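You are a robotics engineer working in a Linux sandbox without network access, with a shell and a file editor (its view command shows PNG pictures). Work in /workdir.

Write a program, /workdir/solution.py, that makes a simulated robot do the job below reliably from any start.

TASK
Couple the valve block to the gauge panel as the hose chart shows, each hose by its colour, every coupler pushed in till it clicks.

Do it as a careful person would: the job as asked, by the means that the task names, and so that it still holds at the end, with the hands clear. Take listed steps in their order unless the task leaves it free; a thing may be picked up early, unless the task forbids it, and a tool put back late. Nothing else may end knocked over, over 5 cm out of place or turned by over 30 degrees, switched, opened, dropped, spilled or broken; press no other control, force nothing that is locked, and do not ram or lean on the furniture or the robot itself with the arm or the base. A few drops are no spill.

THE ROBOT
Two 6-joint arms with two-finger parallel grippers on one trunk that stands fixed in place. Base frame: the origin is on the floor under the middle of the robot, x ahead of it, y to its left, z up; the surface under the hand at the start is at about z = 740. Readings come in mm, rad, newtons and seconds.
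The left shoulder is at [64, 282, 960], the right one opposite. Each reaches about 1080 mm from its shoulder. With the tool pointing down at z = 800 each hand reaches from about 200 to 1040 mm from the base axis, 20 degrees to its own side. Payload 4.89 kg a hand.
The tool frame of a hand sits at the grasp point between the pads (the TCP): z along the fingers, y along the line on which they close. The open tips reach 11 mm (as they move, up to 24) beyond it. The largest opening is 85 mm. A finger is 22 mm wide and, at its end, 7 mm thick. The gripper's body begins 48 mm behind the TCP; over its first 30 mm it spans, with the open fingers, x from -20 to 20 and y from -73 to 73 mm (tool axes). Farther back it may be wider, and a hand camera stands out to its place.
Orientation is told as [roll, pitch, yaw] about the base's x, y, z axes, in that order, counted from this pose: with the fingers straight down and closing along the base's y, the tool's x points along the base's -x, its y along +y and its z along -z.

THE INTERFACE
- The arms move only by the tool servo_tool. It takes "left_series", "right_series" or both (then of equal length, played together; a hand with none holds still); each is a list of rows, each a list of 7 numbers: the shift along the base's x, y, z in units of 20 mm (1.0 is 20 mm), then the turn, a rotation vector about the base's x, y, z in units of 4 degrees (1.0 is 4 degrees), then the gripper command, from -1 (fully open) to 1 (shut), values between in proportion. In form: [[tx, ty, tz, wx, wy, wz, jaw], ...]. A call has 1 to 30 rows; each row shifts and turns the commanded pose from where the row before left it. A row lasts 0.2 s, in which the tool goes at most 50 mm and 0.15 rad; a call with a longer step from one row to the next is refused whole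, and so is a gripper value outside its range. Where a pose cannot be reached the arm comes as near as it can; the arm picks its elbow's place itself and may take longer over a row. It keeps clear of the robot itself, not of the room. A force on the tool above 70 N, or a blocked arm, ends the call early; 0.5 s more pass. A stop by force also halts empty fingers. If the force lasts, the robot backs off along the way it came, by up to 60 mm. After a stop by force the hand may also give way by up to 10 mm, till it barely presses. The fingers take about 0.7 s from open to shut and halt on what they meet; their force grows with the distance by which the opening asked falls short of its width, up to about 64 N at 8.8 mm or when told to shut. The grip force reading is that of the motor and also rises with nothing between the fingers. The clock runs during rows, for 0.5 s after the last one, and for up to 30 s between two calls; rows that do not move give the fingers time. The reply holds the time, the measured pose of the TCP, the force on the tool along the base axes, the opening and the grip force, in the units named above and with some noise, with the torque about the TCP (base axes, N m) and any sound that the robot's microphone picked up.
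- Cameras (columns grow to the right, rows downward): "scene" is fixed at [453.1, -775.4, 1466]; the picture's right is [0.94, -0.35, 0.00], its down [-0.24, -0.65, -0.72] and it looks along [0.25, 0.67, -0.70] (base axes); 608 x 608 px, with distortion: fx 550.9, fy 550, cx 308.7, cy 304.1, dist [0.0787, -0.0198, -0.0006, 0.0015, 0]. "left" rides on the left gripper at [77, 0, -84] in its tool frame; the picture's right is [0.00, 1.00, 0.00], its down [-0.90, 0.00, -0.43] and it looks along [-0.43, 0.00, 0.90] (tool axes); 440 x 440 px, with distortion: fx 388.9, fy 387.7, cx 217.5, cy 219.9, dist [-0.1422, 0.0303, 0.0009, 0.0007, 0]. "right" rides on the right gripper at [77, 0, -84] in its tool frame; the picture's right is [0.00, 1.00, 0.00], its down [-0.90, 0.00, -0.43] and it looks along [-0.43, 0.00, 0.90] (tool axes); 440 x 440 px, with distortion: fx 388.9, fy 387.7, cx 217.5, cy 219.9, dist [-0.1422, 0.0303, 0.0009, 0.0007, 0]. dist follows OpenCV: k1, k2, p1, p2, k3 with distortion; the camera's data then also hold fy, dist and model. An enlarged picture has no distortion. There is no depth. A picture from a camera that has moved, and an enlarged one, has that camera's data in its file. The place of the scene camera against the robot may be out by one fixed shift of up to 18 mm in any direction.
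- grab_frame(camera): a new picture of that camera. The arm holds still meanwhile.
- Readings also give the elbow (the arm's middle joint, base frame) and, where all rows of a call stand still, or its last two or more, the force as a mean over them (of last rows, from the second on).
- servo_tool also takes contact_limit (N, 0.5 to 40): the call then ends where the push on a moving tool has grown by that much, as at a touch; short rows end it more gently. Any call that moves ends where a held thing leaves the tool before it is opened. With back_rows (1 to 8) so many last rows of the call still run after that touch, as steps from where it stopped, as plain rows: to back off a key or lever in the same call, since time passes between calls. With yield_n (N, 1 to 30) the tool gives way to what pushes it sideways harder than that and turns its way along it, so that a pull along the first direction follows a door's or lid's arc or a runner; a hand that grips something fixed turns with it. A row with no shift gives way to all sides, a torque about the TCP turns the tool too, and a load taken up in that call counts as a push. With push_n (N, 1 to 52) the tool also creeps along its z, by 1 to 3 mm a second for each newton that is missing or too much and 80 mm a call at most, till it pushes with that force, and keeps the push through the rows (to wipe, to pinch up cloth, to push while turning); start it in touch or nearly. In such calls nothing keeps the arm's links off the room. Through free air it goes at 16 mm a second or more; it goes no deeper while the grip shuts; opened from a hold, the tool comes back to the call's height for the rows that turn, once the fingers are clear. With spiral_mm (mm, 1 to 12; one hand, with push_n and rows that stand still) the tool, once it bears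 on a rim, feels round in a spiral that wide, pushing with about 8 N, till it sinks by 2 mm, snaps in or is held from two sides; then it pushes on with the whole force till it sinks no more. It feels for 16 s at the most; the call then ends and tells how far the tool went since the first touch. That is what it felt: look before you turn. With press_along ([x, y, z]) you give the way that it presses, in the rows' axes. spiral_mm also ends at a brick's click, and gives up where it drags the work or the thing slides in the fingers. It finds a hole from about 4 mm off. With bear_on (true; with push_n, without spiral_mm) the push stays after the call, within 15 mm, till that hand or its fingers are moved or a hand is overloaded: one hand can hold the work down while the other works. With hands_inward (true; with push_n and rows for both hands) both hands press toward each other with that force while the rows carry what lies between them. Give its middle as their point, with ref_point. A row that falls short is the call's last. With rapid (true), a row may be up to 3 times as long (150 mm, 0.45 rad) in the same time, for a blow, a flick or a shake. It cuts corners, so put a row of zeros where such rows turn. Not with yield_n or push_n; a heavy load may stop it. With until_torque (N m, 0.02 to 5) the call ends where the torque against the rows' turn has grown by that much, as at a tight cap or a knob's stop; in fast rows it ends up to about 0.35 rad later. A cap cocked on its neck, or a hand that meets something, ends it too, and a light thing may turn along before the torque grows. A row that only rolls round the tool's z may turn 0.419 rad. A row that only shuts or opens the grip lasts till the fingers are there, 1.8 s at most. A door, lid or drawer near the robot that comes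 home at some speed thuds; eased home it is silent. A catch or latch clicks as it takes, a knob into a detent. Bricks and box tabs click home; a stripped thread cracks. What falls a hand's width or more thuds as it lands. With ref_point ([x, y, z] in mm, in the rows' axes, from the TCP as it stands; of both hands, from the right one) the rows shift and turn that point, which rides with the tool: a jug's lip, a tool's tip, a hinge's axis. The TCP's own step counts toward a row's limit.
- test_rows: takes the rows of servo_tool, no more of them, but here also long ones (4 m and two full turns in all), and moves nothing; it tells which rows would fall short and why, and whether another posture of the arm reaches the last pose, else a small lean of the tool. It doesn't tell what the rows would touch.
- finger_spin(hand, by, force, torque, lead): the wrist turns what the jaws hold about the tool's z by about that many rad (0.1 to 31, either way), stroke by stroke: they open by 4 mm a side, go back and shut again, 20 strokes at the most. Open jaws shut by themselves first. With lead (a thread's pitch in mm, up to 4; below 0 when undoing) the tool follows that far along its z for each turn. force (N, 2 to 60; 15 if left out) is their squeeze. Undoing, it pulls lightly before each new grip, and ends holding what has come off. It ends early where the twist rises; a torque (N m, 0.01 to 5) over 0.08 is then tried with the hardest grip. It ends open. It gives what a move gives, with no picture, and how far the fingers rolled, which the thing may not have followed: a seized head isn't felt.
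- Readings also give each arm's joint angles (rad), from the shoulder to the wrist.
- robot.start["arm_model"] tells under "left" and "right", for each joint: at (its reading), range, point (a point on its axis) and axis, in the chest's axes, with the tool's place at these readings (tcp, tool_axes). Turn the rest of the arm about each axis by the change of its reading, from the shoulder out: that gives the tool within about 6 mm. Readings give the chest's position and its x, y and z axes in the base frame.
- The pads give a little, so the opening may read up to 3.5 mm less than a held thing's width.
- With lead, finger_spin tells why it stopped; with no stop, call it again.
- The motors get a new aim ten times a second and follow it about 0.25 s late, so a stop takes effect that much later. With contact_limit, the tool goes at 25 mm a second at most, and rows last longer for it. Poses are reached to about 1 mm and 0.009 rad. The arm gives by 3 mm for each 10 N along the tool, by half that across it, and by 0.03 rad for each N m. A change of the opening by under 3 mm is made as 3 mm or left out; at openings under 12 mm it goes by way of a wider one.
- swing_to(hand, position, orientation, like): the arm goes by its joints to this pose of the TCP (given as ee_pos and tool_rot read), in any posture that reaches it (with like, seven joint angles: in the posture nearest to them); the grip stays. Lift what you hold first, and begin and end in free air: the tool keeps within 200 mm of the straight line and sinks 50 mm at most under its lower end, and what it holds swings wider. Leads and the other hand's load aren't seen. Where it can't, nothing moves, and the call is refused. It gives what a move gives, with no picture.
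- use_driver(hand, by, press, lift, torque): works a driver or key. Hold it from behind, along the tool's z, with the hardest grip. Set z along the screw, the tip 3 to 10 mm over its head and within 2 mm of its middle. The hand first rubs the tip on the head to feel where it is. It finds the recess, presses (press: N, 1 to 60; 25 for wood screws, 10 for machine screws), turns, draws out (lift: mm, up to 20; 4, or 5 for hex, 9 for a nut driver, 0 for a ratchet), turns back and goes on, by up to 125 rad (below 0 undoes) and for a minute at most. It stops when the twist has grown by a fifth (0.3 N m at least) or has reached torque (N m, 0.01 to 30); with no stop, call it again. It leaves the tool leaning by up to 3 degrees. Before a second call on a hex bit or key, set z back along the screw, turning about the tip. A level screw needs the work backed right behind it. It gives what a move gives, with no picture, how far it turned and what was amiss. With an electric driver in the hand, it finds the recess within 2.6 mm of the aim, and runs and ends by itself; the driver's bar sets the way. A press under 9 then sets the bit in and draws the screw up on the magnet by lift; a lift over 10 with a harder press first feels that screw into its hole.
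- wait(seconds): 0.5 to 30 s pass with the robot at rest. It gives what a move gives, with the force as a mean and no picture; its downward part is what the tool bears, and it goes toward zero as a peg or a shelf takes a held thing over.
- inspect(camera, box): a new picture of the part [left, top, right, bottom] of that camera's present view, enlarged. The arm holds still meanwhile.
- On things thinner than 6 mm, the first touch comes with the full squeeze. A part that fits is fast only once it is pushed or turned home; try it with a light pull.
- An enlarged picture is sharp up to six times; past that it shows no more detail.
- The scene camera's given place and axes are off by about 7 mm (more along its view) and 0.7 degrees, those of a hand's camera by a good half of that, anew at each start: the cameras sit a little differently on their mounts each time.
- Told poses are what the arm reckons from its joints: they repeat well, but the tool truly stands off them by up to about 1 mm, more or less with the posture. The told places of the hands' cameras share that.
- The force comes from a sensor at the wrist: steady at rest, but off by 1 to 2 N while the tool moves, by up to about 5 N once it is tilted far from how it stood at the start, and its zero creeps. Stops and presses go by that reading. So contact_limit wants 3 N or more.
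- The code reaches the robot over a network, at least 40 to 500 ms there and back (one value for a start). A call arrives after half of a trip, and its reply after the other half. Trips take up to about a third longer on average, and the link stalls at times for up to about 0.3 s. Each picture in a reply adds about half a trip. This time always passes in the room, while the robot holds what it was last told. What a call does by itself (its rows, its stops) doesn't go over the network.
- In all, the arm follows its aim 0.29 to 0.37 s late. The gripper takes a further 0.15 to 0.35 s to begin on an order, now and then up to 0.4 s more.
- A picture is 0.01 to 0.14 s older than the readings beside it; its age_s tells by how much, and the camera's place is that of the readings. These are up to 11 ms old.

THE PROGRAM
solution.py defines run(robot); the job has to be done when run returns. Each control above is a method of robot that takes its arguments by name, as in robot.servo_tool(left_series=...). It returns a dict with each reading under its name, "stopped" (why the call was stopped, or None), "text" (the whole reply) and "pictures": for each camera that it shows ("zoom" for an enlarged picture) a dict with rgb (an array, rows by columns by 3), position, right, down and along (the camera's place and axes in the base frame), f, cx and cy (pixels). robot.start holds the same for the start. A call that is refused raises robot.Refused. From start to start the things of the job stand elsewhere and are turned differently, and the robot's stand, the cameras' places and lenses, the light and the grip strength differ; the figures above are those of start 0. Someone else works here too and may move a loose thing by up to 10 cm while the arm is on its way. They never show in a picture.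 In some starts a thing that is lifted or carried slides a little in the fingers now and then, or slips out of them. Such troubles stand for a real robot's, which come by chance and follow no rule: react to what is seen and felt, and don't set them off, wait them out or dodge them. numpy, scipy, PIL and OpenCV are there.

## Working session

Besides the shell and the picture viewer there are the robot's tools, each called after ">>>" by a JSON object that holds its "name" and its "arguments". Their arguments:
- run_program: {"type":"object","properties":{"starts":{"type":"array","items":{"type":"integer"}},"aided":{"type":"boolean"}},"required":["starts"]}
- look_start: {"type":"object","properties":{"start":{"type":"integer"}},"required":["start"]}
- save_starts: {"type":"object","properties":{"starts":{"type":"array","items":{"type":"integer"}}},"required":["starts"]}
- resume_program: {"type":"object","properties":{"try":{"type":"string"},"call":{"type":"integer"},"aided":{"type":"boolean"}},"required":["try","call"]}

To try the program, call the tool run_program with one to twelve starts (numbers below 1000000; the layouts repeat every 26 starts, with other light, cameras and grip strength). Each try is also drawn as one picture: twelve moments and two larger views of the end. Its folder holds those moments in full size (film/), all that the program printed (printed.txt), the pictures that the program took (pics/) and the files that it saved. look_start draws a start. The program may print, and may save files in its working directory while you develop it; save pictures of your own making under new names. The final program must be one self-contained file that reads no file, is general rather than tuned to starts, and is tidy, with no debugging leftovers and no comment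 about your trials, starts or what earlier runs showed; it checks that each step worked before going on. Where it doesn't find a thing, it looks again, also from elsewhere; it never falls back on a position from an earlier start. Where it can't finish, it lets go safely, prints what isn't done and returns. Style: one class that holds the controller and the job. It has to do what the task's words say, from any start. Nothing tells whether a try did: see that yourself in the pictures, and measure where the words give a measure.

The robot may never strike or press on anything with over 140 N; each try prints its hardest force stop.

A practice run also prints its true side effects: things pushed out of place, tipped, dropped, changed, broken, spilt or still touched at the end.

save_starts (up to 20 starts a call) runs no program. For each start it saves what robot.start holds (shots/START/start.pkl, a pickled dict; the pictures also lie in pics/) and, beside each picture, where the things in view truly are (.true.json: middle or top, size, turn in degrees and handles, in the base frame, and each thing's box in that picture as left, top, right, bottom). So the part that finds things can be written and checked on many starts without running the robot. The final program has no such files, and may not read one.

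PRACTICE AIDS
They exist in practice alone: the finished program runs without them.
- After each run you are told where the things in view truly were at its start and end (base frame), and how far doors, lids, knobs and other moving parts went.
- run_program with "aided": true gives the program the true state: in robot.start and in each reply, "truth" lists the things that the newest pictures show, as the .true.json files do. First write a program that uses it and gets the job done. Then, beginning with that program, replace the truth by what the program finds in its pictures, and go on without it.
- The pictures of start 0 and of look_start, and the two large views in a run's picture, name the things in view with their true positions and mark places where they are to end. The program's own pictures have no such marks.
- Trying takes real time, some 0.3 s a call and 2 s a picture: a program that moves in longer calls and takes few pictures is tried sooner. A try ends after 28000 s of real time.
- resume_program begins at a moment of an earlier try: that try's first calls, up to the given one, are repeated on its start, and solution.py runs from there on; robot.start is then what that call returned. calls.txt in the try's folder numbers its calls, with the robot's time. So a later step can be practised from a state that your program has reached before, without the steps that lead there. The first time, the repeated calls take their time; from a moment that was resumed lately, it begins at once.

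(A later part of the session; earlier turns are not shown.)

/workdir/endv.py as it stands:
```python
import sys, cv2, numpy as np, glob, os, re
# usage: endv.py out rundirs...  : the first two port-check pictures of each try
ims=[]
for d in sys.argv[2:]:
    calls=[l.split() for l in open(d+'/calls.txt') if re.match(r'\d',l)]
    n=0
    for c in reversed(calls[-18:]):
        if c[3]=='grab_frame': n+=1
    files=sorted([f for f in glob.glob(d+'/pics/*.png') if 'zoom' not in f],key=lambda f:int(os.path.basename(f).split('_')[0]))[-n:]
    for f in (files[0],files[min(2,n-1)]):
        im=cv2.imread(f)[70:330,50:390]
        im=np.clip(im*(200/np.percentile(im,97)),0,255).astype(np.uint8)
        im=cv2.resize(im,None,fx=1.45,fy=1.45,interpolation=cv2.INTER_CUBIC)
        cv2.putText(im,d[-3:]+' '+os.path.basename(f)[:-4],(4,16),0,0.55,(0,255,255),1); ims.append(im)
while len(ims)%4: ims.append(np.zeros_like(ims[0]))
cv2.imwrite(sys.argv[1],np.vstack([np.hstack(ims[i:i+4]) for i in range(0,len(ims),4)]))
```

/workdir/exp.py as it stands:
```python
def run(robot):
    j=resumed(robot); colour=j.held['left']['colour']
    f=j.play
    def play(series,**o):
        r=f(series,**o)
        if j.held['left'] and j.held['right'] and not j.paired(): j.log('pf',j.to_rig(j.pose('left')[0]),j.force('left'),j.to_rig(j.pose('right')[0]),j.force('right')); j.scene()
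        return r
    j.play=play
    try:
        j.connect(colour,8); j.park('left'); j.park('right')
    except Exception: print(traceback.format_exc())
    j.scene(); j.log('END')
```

View /workdir/v/a.png

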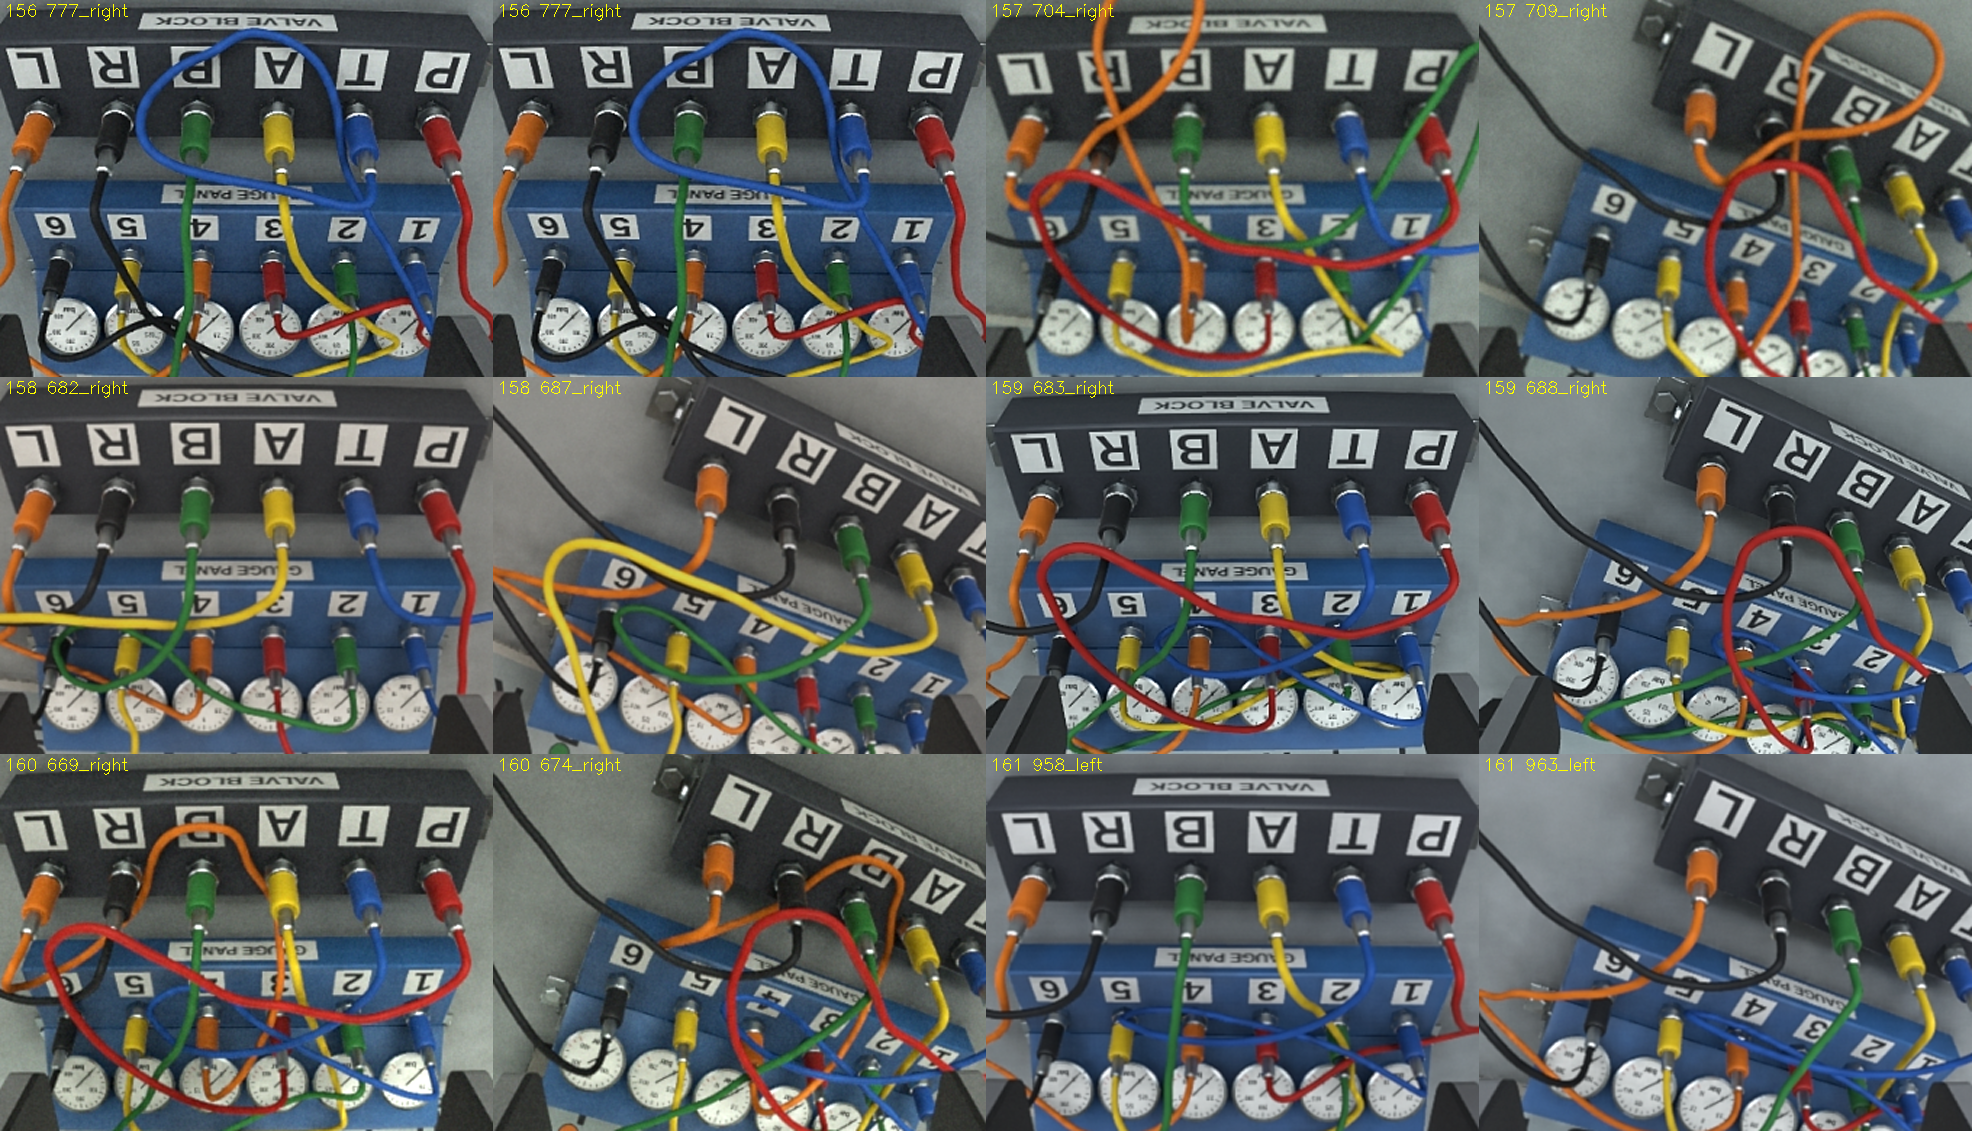

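View /workdir/v/b.png

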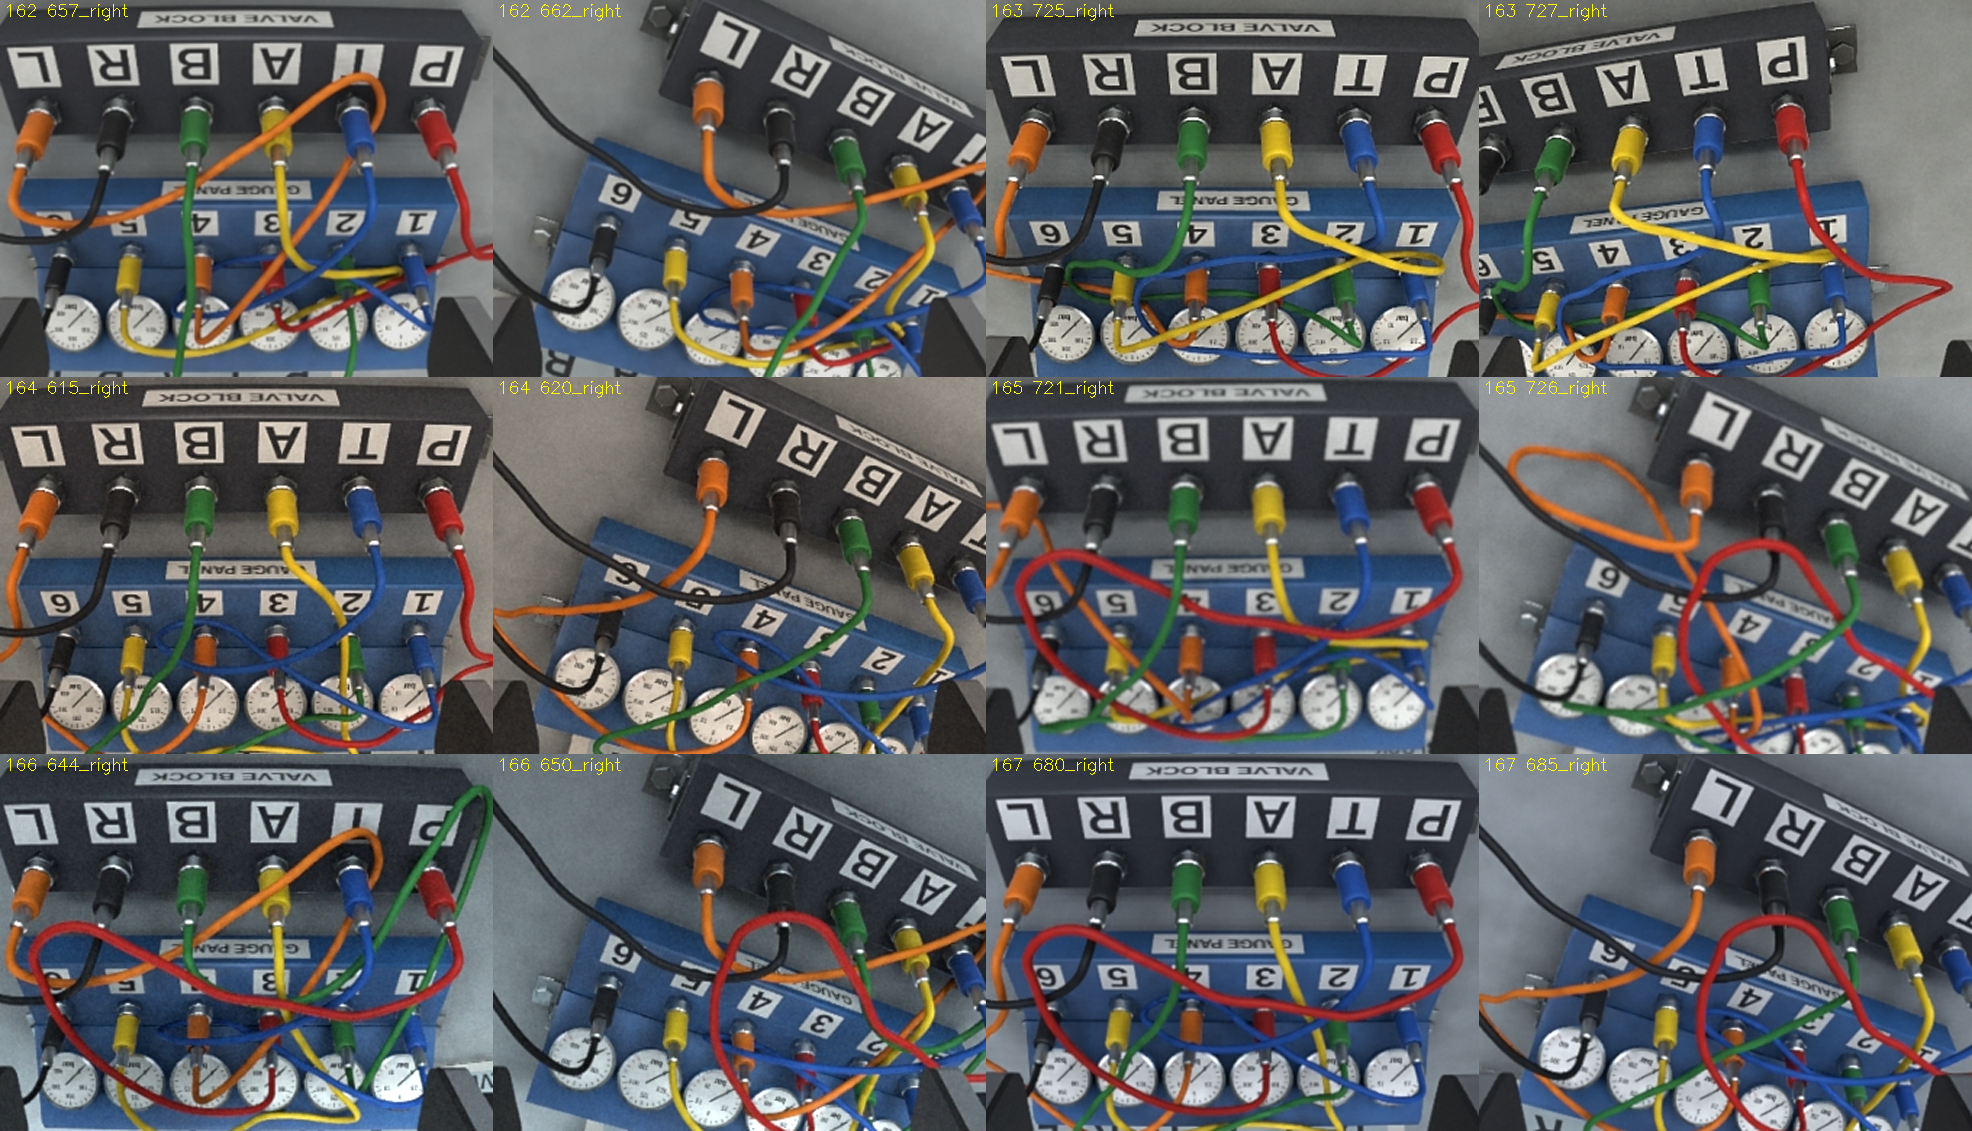

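>>> {"name": "run_program", "arguments": {"starts": [168,169,170,171,172,173,174,175,176,177,178,179]}}

```text
start 168: the program ran to its end; ended at 1149 s after 593 calls; force stops 0; side effects: none; picture: runs/034_start168/film.png
truly, at the start (base frame, mm): red test hose middle [823.0, -417.0, 743.0]; red coupler middle [674.0, -382.0, 748.0], turned -95.0 degrees; red coupler middle [670.0, -422.0, 748.0], turned -95.0 degrees; blue test hose middle [891.0, 343.0, 743.0]; blue coupler middle [742.0, 380.0, 748.0], turned -96.0 degrees; blue coupler middle [738.0, 341.0, 748.0], turned -96.0 degrees; yellow test hose middle [918.0, 184.0, 744.0]; yellow coupler middle [766.0, 181.0, 748.0], turned -83.0 degrees; yellow coupler middle [770.0, 141.0, 748.0], turned -82.0 degrees; green test hose middle [913.0, -540.0, 743.0]; green coupler middle [788.0, -452.0, 748.0], turned -118.0 degrees; green coupler middle [769.0, -487.0, 748.0], turned -118.0 degrees; black test hose middle [888.0, 245.0, 745.0]; black coupler middle [740.0, 283.0, 748.0], turned -100.0 degrees; black coupler middle [736.0, 251.0, 748.0], turned -98.0 degrees; orange test hose middle [896.0, -310.0, 743.0]
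truly, at the end (base frame, mm): red test hose middle [857.0, 68.0, 811.0]; red coupler middle [748.0, 35.0, 812.0], turned -83.0 degrees; red coupler middle [886.0, -53.0, 804.0], turned 85.0 degrees; blue test hose middle [844.0, -57.0, 826.0]; blue coupler middle [886.0, 55.0, 804.0], turned 44.0 degrees; blue coupler middle [748.0, -11.0, 812.0], turned -91.0 degrees; yellow test hose middle [885.0, -47.0, 842.0]; yellow coupler middle [886.0, -161.0, 804.0], turned 99.0 degrees; yellow coupler middle [748.0, -57.0, 812.0], turned -91.0 degrees; green test hose middle [877.0, -120.0, 866.0]; green coupler middle [886.0, 1.0, 804.0], turned 104.0 degrees; green coupler middle [748.0, -103.0, 812.0], turned -93.0 degrees; black test hose middle [797.0, -261.0, 859.0]; black coupler middle [886.0, -215.0, 804.0], turned 74.0 degrees; black coupler middle [749.0, -149.0, 812.0], turned -97.0 degrees; orange test hose middle [878.0, -218.0, 835.0]
Trouble: the coupler slipped out of the fingers
All six hoses are coupled.

start 169: the program ran to its end; ended at 1719 s after 730 calls; force stops 0; side effects: none; picture: runs/034_start169/film.png
truly, at the start (base frame, mm): red test hose middle [867.0, -294.0, 744.0]; red coupler middle [714.0, -290.0, 748.0], turned -82.0 degrees; red coupler middle [718.0, -330.0, 748.0], turned -87.0 degrees; blue test hose middle [820.0, 437.0, 744.0]; blue coupler middle [671.0, 473.0, 748.0], turned -97.0 degrees; blue coupler middle [668.0, 432.0, 748.0], turned -95.0 degrees; yellow test hose middle [851.0, 238.0, 743.0]; yellow coupler middle [707.0, 277.0, 748.0], turned -106.0 degrees; yellow coupler middle [696.0, 238.0, 748.0], turned -106.0 degrees; green test hose middle [937.0, -446.0, 743.0];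 green coupler middle [815.0, -354.0, 748.0], turned -119.0 degrees; green coupler middle [795.0, -389.0, 748.0], turned -119.0 degrees; black test hose middle [881.0, 437.0, 746.0]; black coupler middle [738.0, 372.0, 748.0], turned -64.0 degrees; black coupler middle [771.0, 337.0, 748.0], turned -57.0 degrees; orange test hose middle [937.0, -254.0, 744.0]
truly, at the end (base frame, mm): red test hose middle [858.0, 171.0, 815.0]; red coupler middle [886.0, 47.0, 804.0], turned 53.0 degrees; blue test hose middle [857.0, 57.0, 827.0]; blue coupler middle [886.0, 155.0, 804.0], turned 41.0 degrees; blue coupler middle [748.0, 89.0, 812.0], turned -94.0 degrees; yellow test hose middle [885.0, 55.0, 844.0]; yellow coupler middle [886.0, -61.0, 804.0], turned 57.0 degrees; yellow coupler middle [749.0, 44.0, 812.0], turned -95.0 degrees; green test hose middle [878.0, 7.0, 910.0]; green coupler middle [748.0, -3.0, 812.0], turned -90.0 degrees; green coupler middle [886.0, 101.0, 804.0], turned 59.0 degrees; black test hose middle [798.0, -163.0, 822.0]; black coupler middle [886.0, -115.0, 804.0], turned 44.0 degrees; black coupler middle [748.0, -50.0, 812.0], turned -93.0 degrees; orange test hose middle [865.0, -124.0, 840.0]; orange coupler middle [886.0, -7.0, 804.0], turned 102.0 degrees
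Trouble: the fingers met something beside the orange coupler
Trouble: the fingers met something beside the orange coupler
Trouble: the fingers met something beside the orange coupler
Trouble: the fingers met something beside the orange coupler
Trouble: the right arm could not go on
Trouble: the right arm could not go on
Trouble: the right arm could not go on
Trouble: the right arm could not go on
Trouble: no click at port 2
All six hoses are coupled.

start 170: the program ran to its end; ended at 1415 s after 669 calls; force stops 0; side effects: none; picture: runs/034_start170/film.png
truly, at the start (base frame, mm): red test hose middle [856.0, -353.0, 743.0]; red coupler middle [706.0, -323.0, 748.0], turned -94.0 degrees; red coupler middle [704.0, -363.0, 748.0], turned -94.0 degrees; blue test hose middle [944.0, 367.0, 744.0]; blue coupler middle [798.0, 430.0, 748.0], turned -104.0 degrees; blue coupler middle [805.0, 402.0, 749.0], turned -117.0 degrees; yellow test hose middle [938.0, 208.0, 743.0]; yellow coupler middle [786.0, 230.0, 748.0], turned -91.0 degrees; yellow coupler middle [786.0, 190.0, 748.0], turned -91.0 degrees; green test hose middle [835.0, -503.0, 743.0]; green coupler middle [713.0, -410.0, 748.0], turned -120.0 degrees; green coupler middle [693.0, -445.0, 748.0], turned -120.0 degrees; black test hose middle [860.0, 394.0, 745.0]; black coupler middle [728.0, 319.0, 748.0], turned -54.0 degrees; black coupler middle [751.0, 286.0, 748.0], turned -54.0 degrees; orange test hose middle [809.0, -212.0, 744.0]
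truly, at the end (base frame, mm): red test hose middle [858.0, 115.0, 813.0]; red coupler middle [748.0, 85.0, 812.0], turned -84.0 degrees; red coupler middle [886.0, -3.0, 804.0], turned 86.0 degrees; blue test hose middle [782.0, 57.0, 825.0]; blue coupler middle [886.0, 105.0, 804.0], turned -13.0 degrees; blue coupler middle [748.0, 39.0, 812.0], turned -47.0 degrees; yellow test hose middle [776.0, -118.0, 825.0]; yellow coupler middle [886.0, -111.0, 804.0], turned 44.0 degrees; yellow coupler middle [748.0, -7.0, 812.0], turned -92.0 degrees; green test hose middle [876.0, -40.0, 914.0]; green coupler middle [748.0, -53.0, 812.0], turned -90.0 degrees; green coupler middle [886.0, 51.0, 804.0], turned 68.0 degrees; black test hose middle [862.0, -55.0, 834.0]; black coupler middle [748.0, -99.0, 812.0], turned -84.0 degrees; black coupler middle [886.0, -165.0, 804.0], turned 39.0 degrees; orange test hose middle [821.0, -42.0, 833.0]
Trouble: the fingers met something beside the blue coupler
Trouble: the fingers met something beside the blue coupler
Trouble: the fingers met something beside the blue coupler
All six hoses are coupled.

start 171: the program ran to its end; ended at 1757 s after 720 calls; force stops 0; side effects: none; picture: runs/034_start171/film.png
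truly, at the start (base frame, mm): red test hose middle [753.0, -327.0, 743.0]; red coupler middle [600.0, -326.0, 748.0], turned -83.0 degrees; red coupler middle [605.0, -366.0, 748.0], turned -83.0 degrees; blue test hose middle [750.0, 488.0, 743.0]; blue coupler middle [613.0, 421.0, 748.0], turned -56.0 degrees; blue coupler middle [635.0, 388.0, 748.0], turned -56.0 degrees; yellow test hose middle [709.0, 45.0, 761.0]; yellow coupler middle [618.0, 154.0, 748.0], turned -107.0 degrees; yellow coupler middle [606.0, 115.0, 748.0], turned -107.0 degrees; green test hose middle [825.0, -544.0, 743.0]; green coupler middle [691.0, -469.0, 748.0], turned -111.0 degrees; green coupler middle [677.0, -507.0, 748.0], turned -111.0 degrees; black test hose middle [833.0, 289.0, 743.0]; black coupler middle [688.0, 337.0, 748.0], turned -101.0 degrees; black coupler middle [680.0, 297.0, 748.0], turned -101.0 degrees; orange test hose middle [823.0, -241.0, 743.0]
truly, at the end (base frame, mm): red test hose middle [746.0, -44.0, 860.0]; red coupler middle [836.0, -3.0, 804.0], turned 108.0 degrees; red coupler middle [698.0, 85.0, 812.0], turned -93.0 degrees; blue test hose middle [802.0, -2.0, 823.0]; blue coupler middle [836.0, 105.0, 804.0], turned 44.0 degrees; blue coupler middle [698.0, 39.0, 812.0], turned -92.0 degrees; yellow test hose middle [733.0, -38.0, 808.0]; yellow coupler middle [836.0, -111.0, 804.0], turned -60.0 degrees; yellow coupler middle [698.0, -6.0, 812.0], turned -92.0 degrees; green test hose middle [799.0, -70.0, 875.0]; green coupler middle [836.0, 51.0, 804.0], turned 87.0 degrees; green coupler middle [697.0, -53.0, 812.0], turned -81.0 degrees; black test hose middle [748.0, -204.0, 823.0]; black coupler middle [836.0, -165.0, 804.0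], turned 73.0 degrees; black coupler middle [698.0, -99.0, 812.0], turned -95.0 degrees; orange test hose middle [729.0, -58.0, 819.0]
Trouble: the hanging end of the orange hose was not within reach
Trouble: no click at port R
Trouble: no click at port B
Trouble: no click at port B
All six hoses are coupled.

start 172: the program ran to its end; ended at 1470 s after 668 calls; force stops 0; side effects: none; picture: runs/034_start172/film.png
truly, at the start (base frame, mm): red test hose middle [792.0, -372.0, 743.0]; red coupler middle [643.0, -334.0, 748.0], turned -97.0 degrees; red coupler middle [638.0, -373.0, 748.0], turned -97.0 degrees; blue test hose middle [794.0, 471.0, 743.0]; blue coupler middle [650.0, 421.0, 748.0], turned -63.0 degrees; blue coupler middle [668.0, 385.0, 748.0], turned -63.0 degrees; yellow test hose middle [845.0, 182.0, 743.0]; yellow coupler middle [699.0, 207.0, 748.0], turned -102.0 degrees; yellow coupler middle [691.0, 168.0, 748.0], turned -102.0 degrees; green test hose middle [827.0, -550.0, 743.0]; green coupler middle [704.0, -459.0, 748.0], turned -119.0 degrees; green coupler middle [685.0, -494.0, 748.0], turned -119.0 degrees; black test hose middle [801.0, 347.0, 743.0]; black coupler middle [657.0, 293.0, 748.0], turned -62.0 degrees; black coupler middle [676.0, 258.0, 748.0], turned -62.0 degrees; orange test hose middle [734.0, -209.0, 744.0]
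truly, at the end (base frame, mm): red test hose middle [810.0, 117.0, 821.0]; red coupler middle [698.0, 85.0, 812.0], turned -86.0 degrees; red coupler middle [836.0, -3.0, 804.0], turned 88.0 degrees; blue test hose middle [770.0, 143.0, 813.0]; blue coupler middle [698.0, 39.0, 812.0], turned -88.0 degrees; blue coupler middle [836.0, 105.0, 804.0], turned 28.0 degrees; yellow test hose middle [738.0, -114.0, 826.0]; yellow coupler middle [836.0, -111.0, 804.0], turned 156.0 degrees; yellow coupler middle [698.0, -7.0, 812.0], turned 45.0 degrees; green test hose middle [824.0, -37.0, 919.0]; green coupler middle [698.0, -53.0, 812.0], turned -90.0 degrees; green coupler middle [836.0, 51.0, 804.0], turned 73.0 degrees; black test hose middle [747.0, -211.0, 860.0]; black coupler middle [836.0, -165.0, 804.0], turned 72.0 degrees; black coupler middle [698.0, -99.0, 812.0], turned -96.0 degrees; orange test hose middle [847.0, -145.0, 861.0]
Trouble: the hanging end of the yellow hose was not within reach
Trouble: the coupler slipped out of the fingers
Trouble: the right arm could not go on
All six hoses are coupled.

start 173: the program ran to its end; ended at 1211 s after 604 calls; force stops 0; side effects: none; picture: runs/034_start173/film.png
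truly, at the start (base frame, mm): red test hose middle [770.0, -247.0, 743.0]; red coupler middle [617.0, -236.0, 748.0], turned -86.0 degrees; red coupler middle [619.0, -276.0, 748.0], turned -86.0 degrees; blue test hose middle [730.0, 513.0, 743.0]; blue coupler middle [578.0, 526.0, 748.0], turned -87.0 degrees; blue coupler middle [580.0, 486.0, 748.0], turned -87.0 degrees; yellow test hose middle [774.0, 299.0, 743.0]; yellow coupler middle [621.0, 309.0, 748.0], turned -86.0 degrees; yellow coupler middle [624.0, 270.0, 748.0], turned -86.0 degrees; green test hose middle [698.0, -302.0, 743.0]; green coupler middle [543.0, -309.0, 748.0], turned -64.0 degrees; green coupler middle [560.0, -345.0, 748.0], turned -64.0 degrees; black test hose middle [802.0, 430.0, 743.0]; black coupler middle [654.0, 391.0, 748.0], turned -68.0 degrees; black coupler middle [670.0, 354.0, 748.0], turned -68.0 degrees; orange test hose middle [765.0, -136.0, 743.0]
truly, at the end (base frame, mm): red test hose middle [689.0, 62.0, 869.0]; red coupler middle [786.0, 97.0, 804.0], turned 84.0 degrees; red coupler middle [648.0, 185.0, 812.0], turned -96.0 degrees; blue test hose middle [745.0, 101.0, 837.0]; blue coupler middle [786.0, 205.0, 804.0], turned 40.0 degrees; blue coupler middle [648.0, 139.0, 812.0], turned -93.0 degrees; yellow test hose middle [763.0, 113.0, 834.0]; yellow coupler middle [648.0, 93.0, 812.0], turned -87.0 degrees; yellow coupler middle [786.0, -11.0, 804.0], turned 64.0 degrees; green test hose middle [773.0, 25.0, 830.0]; green coupler middle [786.0, 151.0, 804.0], turned 96.0 degrees; green coupler middle [648.0, 47.0, 813.0], turned -85.0 degrees; black test hose middle [696.0, -110.0, 856.0]; black coupler middle [786.0, -65.0, 804.0], turned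 71.0 degrees; black coupler middle [648.0, 1.0, 812.0], turned -96.0 degrees; orange test hose middle [755.0, -73.0, 811.0]
Trouble: no click at port 1
All six hoses are coupled.

start 174: the program ran to its end; ended at 1452 s after 681 calls; force stops 0; side effects: none; picture: runs/034_start174/film.png
truly, at the start (base frame, mm): red test hose middle [839.0, -273.0, 743.0]; red coupler middle [686.0, -283.0, 748.0], turned -79.0 degrees; red coupler middle [694.0, -322.0, 748.0], turned -79.0 degrees; blue test hose middle [943.0, 480.0, 743.0]; blue coupler middle [792.0, 462.0, 748.0], turned -76.0 degrees; blue coupler middle [801.0, 423.0, 748.0], turned -76.0 degrees; yellow test hose middle [811.0, 312.0, 746.0]; yellow coupler middle [674.0, 244.0, 748.0], turned -56.0 degrees; yellow coupler middle [696.0, 210.0, 748.0], turned -58.0 degrees; green test hose middle [914.0, -459.0, 743.0]; green coupler middle [767.0, -414.0, 748.0], turned -99.0 degrees; green coupler middle [761.0, -454.0, 748.0], turned -99.0 degrees; black test hose middle [876.0, 315.0, 745.0]; black coupler middle [727.0, 365.0, 748.0], turned -98.0 degrees; black coupler middle [726.0, 313.0, 748.0], turned -103.0 degrees; orange test hose middle [794.0, -129.0, 774.0]
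truly, at the end (base frame, mm): red test hose middle [859.0, 168.0, 820.0]; red coupler middle [748.0, 135.0, 812.0], turned -84.0 degrees; red coupler middle [886.0, 47.0, 804.0], turned 85.0 degrees; blue test hose middle [823.0, 193.0, 814.0]; blue coupler middle [748.0, 89.0, 812.0], turned -88.0 degrees; blue coupler middle [886.0, 155.0, 804.0], turned 21.0 degrees; yellow test hose middle [806.0, -51.0, 813.0]; yellow coupler middle [887.0, -61.0, 804.0], turned 42.0 degrees; yellow coupler middle [748.0, 43.0, 812.0], turned -98.0 degrees; green test hose middle [853.0, -26.0, 873.0]; green coupler middle [886.0, 101.0, 804.0], turned 81.0 degrees; green coupler middle [748.0, -3.0, 812.0], turned -93.0 degrees; black test hose middle [796.0, -144.0, 816.0]; black coupler middle [886.0, -115.0, 804.0], turned 44.0 degrees; black coupler middle [748.0, -49.0, 812.0], turned -91.0 degrees; orange test hose middle [872.0, -118.0, 849.0]
Trouble: no click at port 5
Trouble: no click at port 5
All six hoses are coupled.

start 175: the program ran to its end; ended at 1450 s after 649 calls; force stops 0; side effects: none; picture: runs/034_start175/film.png
truly, at the start (base frame, mm): red test hose middle [742.0, -420.0, 743.0]; red coupler middle [596.0, -371.0, 748.0], turned -101.0 degrees; red coupler middle [589.0, -410.0, 748.0], turned -101.0 degrees; blue test hose middle [764.0, 325.0, 744.0]; blue coupler middle [625.0, 386.0, 748.0], turned -109.0 degrees; blue coupler middle [612.0, 348.0, 748.0], turned -104.0 degrees; yellow test hose middle [788.0, 254.0, 748.0]; yellow coupler middle [663.0, 172.0, 748.0], turned -51.0 degrees; yellow coupler middle [684.0, 138.0, 748.0], turned -50.0 degrees; green test hose middle [807.0, -570.0, 743.0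]; green coupler middle [671.0, -498.0, 748.0], turned -110.0 degrees; green coupler middle [657.0, -535.0, 748.0], turned -110.0 degrees; black test hose middle [856.0, 294.0, 744.0]; black coupler middle [699.0, 282.0, 748.0], turned -87.0 degrees; black coupler middle [714.0, 259.0, 748.0], turned -83.0 degrees; orange test hose middle [787.0, -338.0, 743.0]
truly, at the end (base frame, mm): red test hose middle [726.0, -43.0, 840.0]; red coupler middle [836.0, -53.0, 804.0], turned -26.0 degrees; red coupler middle [699.0, 35.0, 812.0], turned 141.0 degrees; blue test hose middle [792.0, -57.0, 826.0]; blue coupler middle [836.0, 55.0, 804.0], turned 47.0 degrees; blue coupler middle [698.0, -11.0, 812.0], turned -96.0 degrees; yellow test hose middle [838.0, -48.0, 842.0]; yellow coupler middle [836.0, -161.0, 804.0], turned 97.0 degrees; yellow coupler middle [698.0, -57.0, 812.0], turned -96.0 degrees; green test hose middle [828.0, -87.0, 914.0]; green coupler middle [699.0, -103.0, 812.0], turned -82.0 degrees; green coupler middle [836.0, 1.0, 804.0], turned 69.0 degrees; black test hose middle [818.0, -106.0, 863.0]; black coupler middle [836.0, -215.0, 804.0], turned -106.0 degrees; black coupler middle [698.0, -149.0, 812.0], turned 90.0 degrees; orange test hose middle [828.0, -219.0, 834.0]
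Trouble: the coupler slipped out of the fingers
Trouble: the left and the right arm could not go on
Trouble: the hanging end of the red hose was not within reach
All six hoses are coupled.

start 176: the program ran to its end; ended at 1560 s after 665 calls; force stops 0; side effects: none; picture: runs/034_start176/film.png
truly, at the start (base frame, mm): red test hose middle [806.0, -480.0, 743.0]; red coupler middle [683.0, -389.0, 748.0], turned -119.0 degrees; red coupler middle [664.0, -424.0, 748.0], turned -119.0 degrees; blue test hose middle [825.0, 345.0, 743.0]; blue coupler middle [670.0, 328.0, 748.0], turned -79.0 degrees; blue coupler middle [688.0, 286.0, 748.0], turned -79.0 degrees; yellow test hose middle [702.0, 134.0, 743.0]; yellow coupler middle [553.0, 169.0, 748.0], turned -96.0 degrees; yellow coupler middle [549.0, 129.0, 748.0], turned -96.0 degrees; green test hose middle [710.0, -399.0, 746.0]; green coupler middle [560.0, -413.0, 748.0], turned -79.0 degrees; green coupler middle [567.0, -452.0, 748.0], turned -79.0 degrees; black test hose middle [718.0, 285.0, 744.0]; black coupler middle [565.0, 286.0, 748.0], turned -82.0 degrees; black coupler middle [569.0, 246.0, 748.0], turned -82.0 degrees; orange test hose middle [848.0, -305.0, 743.0]
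truly, at the end (base frame, mm): red test hose middle [695.0, -89.0, 869.0]; red coupler middle [786.0, -53.0, 804.0], turned 97.0 degrees; red coupler middle [649.0, 35.0, 812.0], turned -93.0 degrees; blue test hose middle [751.0, -54.0, 830.0]; blue coupler middle [786.0, 55.0, 804.0], turned 43.0 degrees; blue coupler middle [648.0, -11.0, 812.0], turned -94.0 degrees; yellow test hose middle [679.0, -170.0, 828.0]; yellow coupler middle [786.0, -161.0, 804.0], turned 44.0 degrees; yellow coupler middle [648.0, -57.0, 812.0], turned -98.0 degrees; green test hose middle [782.0, -121.0, 848.0]; green coupler middle [786.0, 1.0, 804.0], turned 154.0 degrees; green coupler middle [648.0, -103.0, 812.0], turned -93.0 degrees; black test hose middle [698.0, -262.0, 856.0]; black coupler middle [786.0, -215.0, 804.0], turned 76.0 degrees; black coupler middle [649.0, -149.0, 812.0], turned -97.0 degrees; orange test hose middle [682.0, -80.0, 833.0]
Trouble: the fingers met something beside the orange coupler
Trouble: no click at port T
Trouble: no click at port T
All six hoses are coupled.

start 177: the program ran to its end; ended at 1308 s after 629 calls; force stops 0; side effects: none; picture: runs/034_start177/film.png
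truly, at the start (base frame, mm): red test hose middle [752.0, -273.0, 743.0]; red coupler middle [599.0, -283.0, 748.0], turned -79.0 degrees; red coupler middle [607.0, -322.0, 748.0], turned -79.0 degrees; blue test hose middle [816.0, 428.0, 743.0]; blue coupler middle [662.0, 435.0, 748.0], turned -89.0 degrees; blue coupler middle [668.0, 397.0, 748.0], turned -85.0 degrees; yellow test hose middle [783.0, 216.0, 743.0]; yellow coupler middle [651.0, 247.0, 748.0], turned -121.0 degrees; yellow coupler middle [630.0, 213.0, 748.0], turned -121.0 degrees; green test hose middle [885.0, -360.0, 743.0]; green coupler middle [735.0, -388.0, 748.0], turned -72.0 degrees; green coupler middle [747.0, -426.0, 748.0], turned -72.0 degrees; black test hose middle [836.0, 349.0, 743.0]; black coupler middle [684.0, 343.0, 748.0], turned -86.0 degrees; black coupler middle [689.0, 305.0, 748.0], turned -79.0 degrees; orange test hose middle [706.0, -59.0, 763.0]
truly, at the end (base frame, mm): red test hose middle [817.0, 161.0, 836.0]; red coupler middle [698.0, 135.0, 812.0], turned -81.0 degrees; red coupler middle [836.0, 47.0, 804.0], turned 67.0 degrees; blue test hose middle [795.0, 51.0, 837.0]; blue coupler middle [836.0, 155.0, 804.0], turned 45.0 degrees; blue coupler middle [698.0, 89.0, 812.0], turned -90.0 degrees; yellow test hose middle [736.0, -27.0, 825.0]; yellow coupler middle [836.0, -61.0, 804.0], turned 129.0 degrees; yellow coupler middle [698.0, 43.0, 812.0], turned 71.0 degrees; green test hose middle [837.0, -16.0, 846.0]; green coupler middle [836.0, 101.0, 804.0], turned 146.0 degrees; green coupler middle [698.0, -3.0, 812.0], turned -91.0 degrees; black test hose middle [747.0, -161.0, 865.0]; black coupler middle [836.0, -115.0, 804.0],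 turned 77.0 degrees; black coupler middle [698.0, -49.0, 812.0], turned -91.0 degrees; orange test hose middle [837.0, -118.0, 839.0]
Trouble: the hanging end of the yellow hose was not within reach
All six hoses are coupled.

start 178: the program ran to its end; ended at 1561 s after 758 calls; force stops 0; side effects: none; picture: runs/034_start178/film.png
truly, at the start (base frame, mm): red test hose middle [885.0, -201.0, 745.0]; red coupler middle [733.0, -233.0, 748.0], turned -74.0 degrees; red coupler middle [754.0, -281.0, 748.0], turned -67.0 degrees; blue test hose middle [880.0, 534.0, 743.0]; blue coupler middle [729.0, 515.0, 748.0], turned -75.0 degrees; blue coupler middle [739.0, 477.0, 748.0], turned -75.0 degrees; yellow test hose middle [909.0, 298.0, 743.0]; yellow coupler middle [759.0, 321.0, 748.0], turned -96.0 degrees; yellow coupler middle [755.0, 281.0, 748.0], turned -96.0 degrees; green test hose middle [790.0, -310.0, 743.0]; green coupler middle [639.0, -344.0, 748.0], turned -58.0 degrees; green coupler middle [660.0, -377.0, 748.0], turned -54.0 degrees; black test hose middle [728.0, 340.0, 744.0]; black coupler middle [668.0, 291.0, 748.0], turned -128.0 degrees; black coupler middle [644.0, 260.0, 748.0], turned -128.0 degrees; orange test hose middle [857.0, -196.0, 745.0]
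truly, at the end (base frame, mm): red test hose middle [872.0, 208.0, 856.0]; red coupler middle [748.0, 185.0, 812.0], turned -94.0 degrees; red coupler middle [886.0, 97.0, 804.0], turned 65.0 degrees; blue test hose middle [883.0, 119.0, 865.0]; blue coupler middle [886.0, 205.0, 804.0], turned -90.0 degrees; blue coupler middle [748.0, 139.0, 812.0], turned 12.0 degrees; yellow test hose middle [884.0, 105.0, 832.0]; yellow coupler middle [886.0, -11.0, 804.0], turned 58.0 degrees; yellow coupler middle [748.0, 93.0, 812.0], turned -89.0 degrees; green test hose middle [891.0, 45.0, 882.0]; green coupler middle [748.0, 47.0, 812.0], turned -84.0 degrees; green coupler middle [886.0, 150.0, 808.0], turned 90.0 degrees; black test hose middle [881.0, 27.0, 846.0]; black coupler middle [886.0, -65.0, 804.0], turned -103.0 degrees; black coupler middle [748.0, 1.0, 812.0], turned 144.0 degrees; orange test hose middle [881.0, -49.0, 904.0]
Trouble: no click at port 4
Trouble: no click at port 2
Trouble: no click at port 2
Trouble: no click at port 2
Trouble: the fingers met something beside the red coupler
All six hoses are coupled.

start 179: the program ran to its end; ended at 1388 s after 616 calls; force stops 0; side effects: none; picture: runs/034_start179/film.png
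truly, at the start (base frame, mm): red test hose middle [839.0, -425.0, 745.0]; red coupler middle [689.0, -394.0, 748.0], turned -92.0 degrees; red coupler middle [685.0, -438.0, 748.0], turned -90.0 degrees; blue test hose middle [708.0, 399.0, 743.0]; blue coupler middle [565.0, 345.0, 748.0], turned -62.0 degrees; blue coupler middle [584.0, 310.0, 748.0], turned -62.0 degrees; yellow test hose middle [711.0, 126.0, 743.0]; yellow coupler middle [560.0, 154.0, 748.0], turned -93.0 degrees; yellow coupler middle [558.0, 114.0, 748.0], turned -93.0 degrees; green test hose middle [733.0, -431.0, 744.0]; green coupler middle [582.0, -438.0, 748.0], turned -79.0 degrees; green coupler middle [585.0, -478.0, 748.0], turned -81.0 degrees; black test hose middle [760.0, 240.0, 743.0]; black coupler middle [607.0, 232.0, 748.0], turned -79.0 degrees; black coupler middle [614.0, 193.0, 748.0], turned -79.0 degrees; orange test hose middle [824.0, -338.0, 743.0]
truly, at the end (base frame, mm): red test hose middle [700.0, -91.0, 870.0]; red coupler middle [786.0, -53.0, 804.0], turned 110.0 degrees; blue test hose middle [687.0, 72.0, 811.0]; yellow test hose middle [680.0, -171.0, 828.0]; yellow coupler middle [786.0, -161.0, 804.0], turned 45.0 degrees; green test hose middle [779.0, -121.0, 845.0]; green coupler middle [786.0, 1.0, 804.0], turned 157.0 degrees; black test hose middle [698.0, -260.0, 857.0]; black coupler middle [786.0, -215.0, 804.0], turned 73.0 degrees; orange test hose middle [741.0, -198.0, 852.0]; orange coupler middle [786.0, -107.0, 804.0], turned 105.0 degrees; parts scale tare button middle [626.0, 740.0, 864.0], slid to -0.0 (shut 0.0, open 2.0); parts scale middle [770.0, 800.0, 1010.0], turned -90.0 degrees
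truly, parts that move: parts scale tare button slides from 0 (shut) to 2 (open) mm: -0 at the start, -0 to -0 on the way, -0 at the end
Trouble: the left arm could not go on
Trouble: the hanging end of the blue hose was not within reach
All six hoses are coupled.
```

```bash
cd /workdir; d=runs/034_start178; cat $d/printed.txt; head -3 $d/calls.txt; grep -v "servo_tool$\|grab_frame$\|inspect$\|wait$" $d/calls.txt | head -20; ls $d/pics | grep png | sort -n | tr '\n' ' '; python endv.py v/a.png runs/034_start{174..179}; python endv.py v/b.png runs/034_start{168..173}; cat dev.py | head -120; cat mkx.py
```

```text
Trouble: no click at port 4
Trouble: no click at port 2
Trouble: no click at port 2
Trouble: no click at port 2
Trouble: the fingers met something beside the red coupler
All six hoses are coupled.
1 1.1 s servo_tool
2 2.6 s servo_tool
3 3.9 s servo_tool
000_left.png 000_right.png 000_scene.png 004_right.png 007_right.png 009_right.png 011_right.png 014_right.png 017_right.png 020_right.png 025_left.png 028_left.png 030_left.png 033_left.png 036_left.png 039_left.png 041_left.png 044_left.png 046_left.png 051_right.png 054_right.png 059_left.png 061_left.png 063_left.png 064_zoom.png 067_left.png 068_zoom.png 071_left.png 082_right.png 084_right.png 086_right.png 087_zoom.png 089_zoom.png 091_zoom.png 094_zoom.png 096_right.png 097_zoom.png 108_right.png 135_left.png 156_left.png 159_left.png 161_left.png 162_zoom.png 164_left.png 165_zoom.png 170_left.png 179_right.png 181_right.png 183_right.png 184_zoom.png 186_zoom.png 188_zoom.png 191_zoom.png 193_right.png 194_zoom.png 212_left.png 214_left.png 216_left.png 217_zoom.png 219_zoom.png 221_zoom.png 223_zoom.png 226_left.png 227_zoom.png 235_left.png 260_right.png 283_right.png 286_right.png 289_right.png 290_zoom.png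 293_right.png 294_zoom.png 298_right.png 307_left.png 309_left.png 311_left.png 312_zoom.png 314_zoom.png 316_zoom.png 318_zoom.png 320_zoom.png 322_zoom.png 324_zoom.png 326_zoom.png 329_left.png 330_zoom.png 338_left.png 369_left.png 393_right.png 413_right.png 416_right.png 419_right.png 420_zoom.png 422_right.png 423_zoom.png 427_right.png 436_left.png 438_left.png 440_left.png 441_zoom.png 443_zoom.png 445_zoom.png 447_zoom.png 449_left.png 450_zoom.png 458_left.png 488_left.png 519_right.png 545_left.png 579_left.png 608_left.png 611_left.png 614_left.png 615_zoom.png 617_left.png 618_zoom.png 622_left.png 631_right.png 633_right.png 635_right.png 636_zoom.png 638_zoom.png 640_zoom.png 642_zoom.png 644_right.png 645_zoom.png 653_left.png 678_right.png 698_right.png 702_right.png 704_right.png 705_zoom.png 707_right.png 708_zoom.png 712_right.png 719_right.png 722_right.png 724_right.png 725_zoom.png 727_right.png 728_zoom.png 732_right.png 741_left.png 743_left.png 745_left.png 746_zoom.png 748_zoom.png 750_zoom.png 752_zoom.png 754_left.png 755_zoom.png 763_left.png 787_right.png 807_right.png 809_right.png 812_right.png 

import pickle, time, traceback, builtins
LOG=None; CAP=3000; SCENES=True
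def print(*a):
    global LOG
    LOG=LOG or open('log.txt','w')
    builtins.print(*a,file=LOG,flush=True)
def brief(o):
    if isinstance(o,np.ndarray): return str(np.round(o,1)) if o.size<12 else 'arr'
    if isinstance(o,dict): return '{'+' '.join(brief(v) for k,v in o.items())+'}' if len(o)<9 else 'dict'
    if isinstance(o,(list,tuple)): return '('+' '.join(brief(v) for v in o[:8])+')'
    if isinstance(o,(float,np.floating)): return '%.1f'%o if abs(o)>2 else '%.2f'%o
    return str(o)
class Dev(HoseJob):
    n=0; calls=0; depth=0; verbose=False
    def log(self,*a): print('%6.1f c%d v%d'%(self.state['time_s'],self.calls,self.n),'  '*self.depth,*[brief(x) for x in a])
    def note(self,r):
        self.calls+=1
        if r.get('heard'): self.log('HEARD',r['heard'])
        if r.get('truth'): self.truth=r['truth']
        return super().note(r)
    def dump(self,v,name):
        pickle.dump((v,{k:getattr(self,k) for k in 'origin rig_axes rig mount tint standing clicked chart side awkward busy held parked balks blocked'.split()},self.state.get('truth')),open(name,'wb'))
    def picture(self,*a,**k):
        v=super().picture(*a,**k)
        self.dump({**v,'rgb':v['rgb'].astype(np.uint8)},f'v{self.n:03d}.pkl'); self.n+=1
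        return v
    def play(self,series,**o):
        ok=super().play(series,**o); hand=list(series)[0]
        if (not ok and ('as much as was asked' not in self.state['text'] or o.get('contact_limit',0)>15)) or 'spiral_mm' in o: self.log('!!',str([l[:260] for l in self.state['text'].split('\n') if not l.startswith(('left_','right_','chest','time_s','left joints','right joints'))]))
        if self.verbose: self.log('.',self.point(hand,self.verbose[0])-self.verbose[1],np.array(self.angles(hand)),self.force(hand),self.state[hand+'_width'])
        return ok
    def scene(self): self.note(self.robot.grab_frame(camera='scene'))
    def enter_bore(self,hand,nose,mouth):
        self.verbose=(nose,mouth)
        try: return super().enter_bore(hand,nose,mouth)
        finally: self.verbose=False
    def press_home(self,hand,port,*a):
        self.verbose=(TOE,self.port_place(port,hand))
        try: return super().press_home(hand,port,*a)
        finally: self.verbose=False
    def near(self,colour,p):
        t=[x for x in self.state.get('truth') or [] if x['name']==colour+' coupler']
        return t and min(t,key=lambda x:np.linalg.norm(np.array(x['centre'])-p))
    def nose_in_hand(self,hand):
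        n=super().nose_in_hand(hand); h=self.held[hand]; p,a=self.pose(hand); yaw,pitch=self.angles(hand)
        c={'yaw':yaw,'tilt':pitch-h['lean']}; m=p+a@n-(SLEEVE/2+NOSE)*self.nose_axis(c); x=self.near(h['colour'],p)
        if x: self.log('inhand',(x['centre']-m)@self.attitude(c['yaw'],c['tilt']),x['tilt'],'w',self.state[hand+'_width'])
        return n
    def hanging_sleeve(self,view,colour,guess,*a):
        r=super().hanging_sleeve(view,colour,guess,*a); x=self.near(colour,guess)
        self.log('hang',r is not None,*([x['centre']-guess,self.to_rig(x['centre']),x['tilt']] if x else [])); return r
    def fit_hanging(self,*a):
        r=super().fit_hanging(*a)
        x=r and self.near(r['colour'],r['middle']); self.log('hangfit',r and (r['tilt'],r['yaw'],r['fit'],r['swell']),*([r['middle']-x['centre'],self.to_rig(x['centre']),x['tilt']] if x else []))
        return r
    def pause(self,s):
        if s>2: self.log('swinging')
        super().pause(s)
    def examine(self,c,*a):
        r=super().examine(c,*a)
        t=[x for x in self.state.get('truth') or [] if x['name']==c['colour']+' coupler']
        if t and r:
            x=min(t,key=lambda x:np.linalg.norm(np.array(x['centre'])-r['middle'])); self.log('err',r['middle']-x['centre'],self.wrap(r['yaw']-x['yaw']-90),x['tilt'])
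        if r: self.log('rig',self.to_rig(r['middle']).round(),round(r['yaw']),round(r['tilt']))
        return r
    def work_on(self,colour):
        if self.state['time_s']>CAP: raise SystemError('time cap')
        self.dump(None,f's{self.calls:04d}.pkl')
        try: return super().work_on(colour)
        finally: self.scene() if SCENES else None
    def calibrate(self,hand):
        super().calibrate(hand); self.log(hand,self.rig[hand],self.mount[hand],self.tint[hand])
    def check_ports(self):
        before=set(self.clicked); super().check_ports(); self.log('doubtful',str(before-self.clicked))
def traced(name):
    f=getattr(Dev,name)
    def g(self,*a,**k):
        t=time.process_time(); self.log('>',name,*[x for x in a if not (isinstance(x,np.ndarray) and x.size>12)]) if name in LOUD else None; self.depth+=1
        try: r=f(self,*a,**k)
        finally: self.depth-=1
        if r is not None or name not in LOUD: self.log('<',name,r,'cpu',time.process_time()-t)
        return r
    setattr(Dev,name,g)
LOUD='work_on pick lay_down hoist take_hanging plug press_home recover sweep_mouth clear_port part_hoses press_again unplug draw_out'.split()
for _n in LOUD+'find_rider hanging_grasp chart_rows order_of_work examine enter_bore held_sideways sleeve_front'.split(): traced(_n)
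def run(robot):
    np.set_printoptions(suppress=True,precision=2,linewidth=200)
    j=Dev(robot); t=time.time()
    try: j.run()
    except Exception: print(traceback.format_exc())
    j.scene(); j.log('END real',time.time()-t)
# usage: mkx.py state.pkl exp.py  -> solution.py with embedded state
import sys,pickle,base64,zlib
v,s,t=pickle.load(open(sys.argv[1],'rb'))
st=pickle.load(open('/workdir/shots/%d/start.pkl'%(int(sys.argv[1].split('start')[1].split('/')[0])%26),'rb'))
import numpy as np
def plain(o):
    if isinstance(o,np.ndarray): return 'np.array(%r)'%o.tolist()
    if isinstance(o,dict): return '{'+', '.join('%r: %s'%(k,plain(x)) for k,x in o.items())+'}'
    if isinstance(o,set): return 'set(%s)'%plain(list(o))
    if isinstance(o,(list,)): return '['+', '.join(plain(x) for x in o)+']'
    if isinstance(o,(tuple,)): return '('+''.join(plain(x)+', ' for x in o)+')'
    if isinstance(o,np.generic): return repr(o.item())
    return repr(o)
dev=open('dev.py').read().split('def run(robot)')[0]
open('solution.py','w').write(open('core.py').read()+dev+'\nSAVED='+plain(s)+'\nARM='+repr(st['arm_model'])+'''
def resumed(robot):
    np.set_printoptions(suppress=True,precision=1,linewidth=200)
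    robot.start.setdefault('arm_model',ARM)
    j=Dev(robot); j.__dict__.update(SAVED); j.held=j.held or dict.fromkeys(HANDS); j.balks=Counter(j.balks)
    for h in HANDS: j.opening[h]=0.0 if j.state[h+'_grasp_force']>20 else j.state[h+'_width']
    return j
'''+open(sys.argv[2]).read())
```

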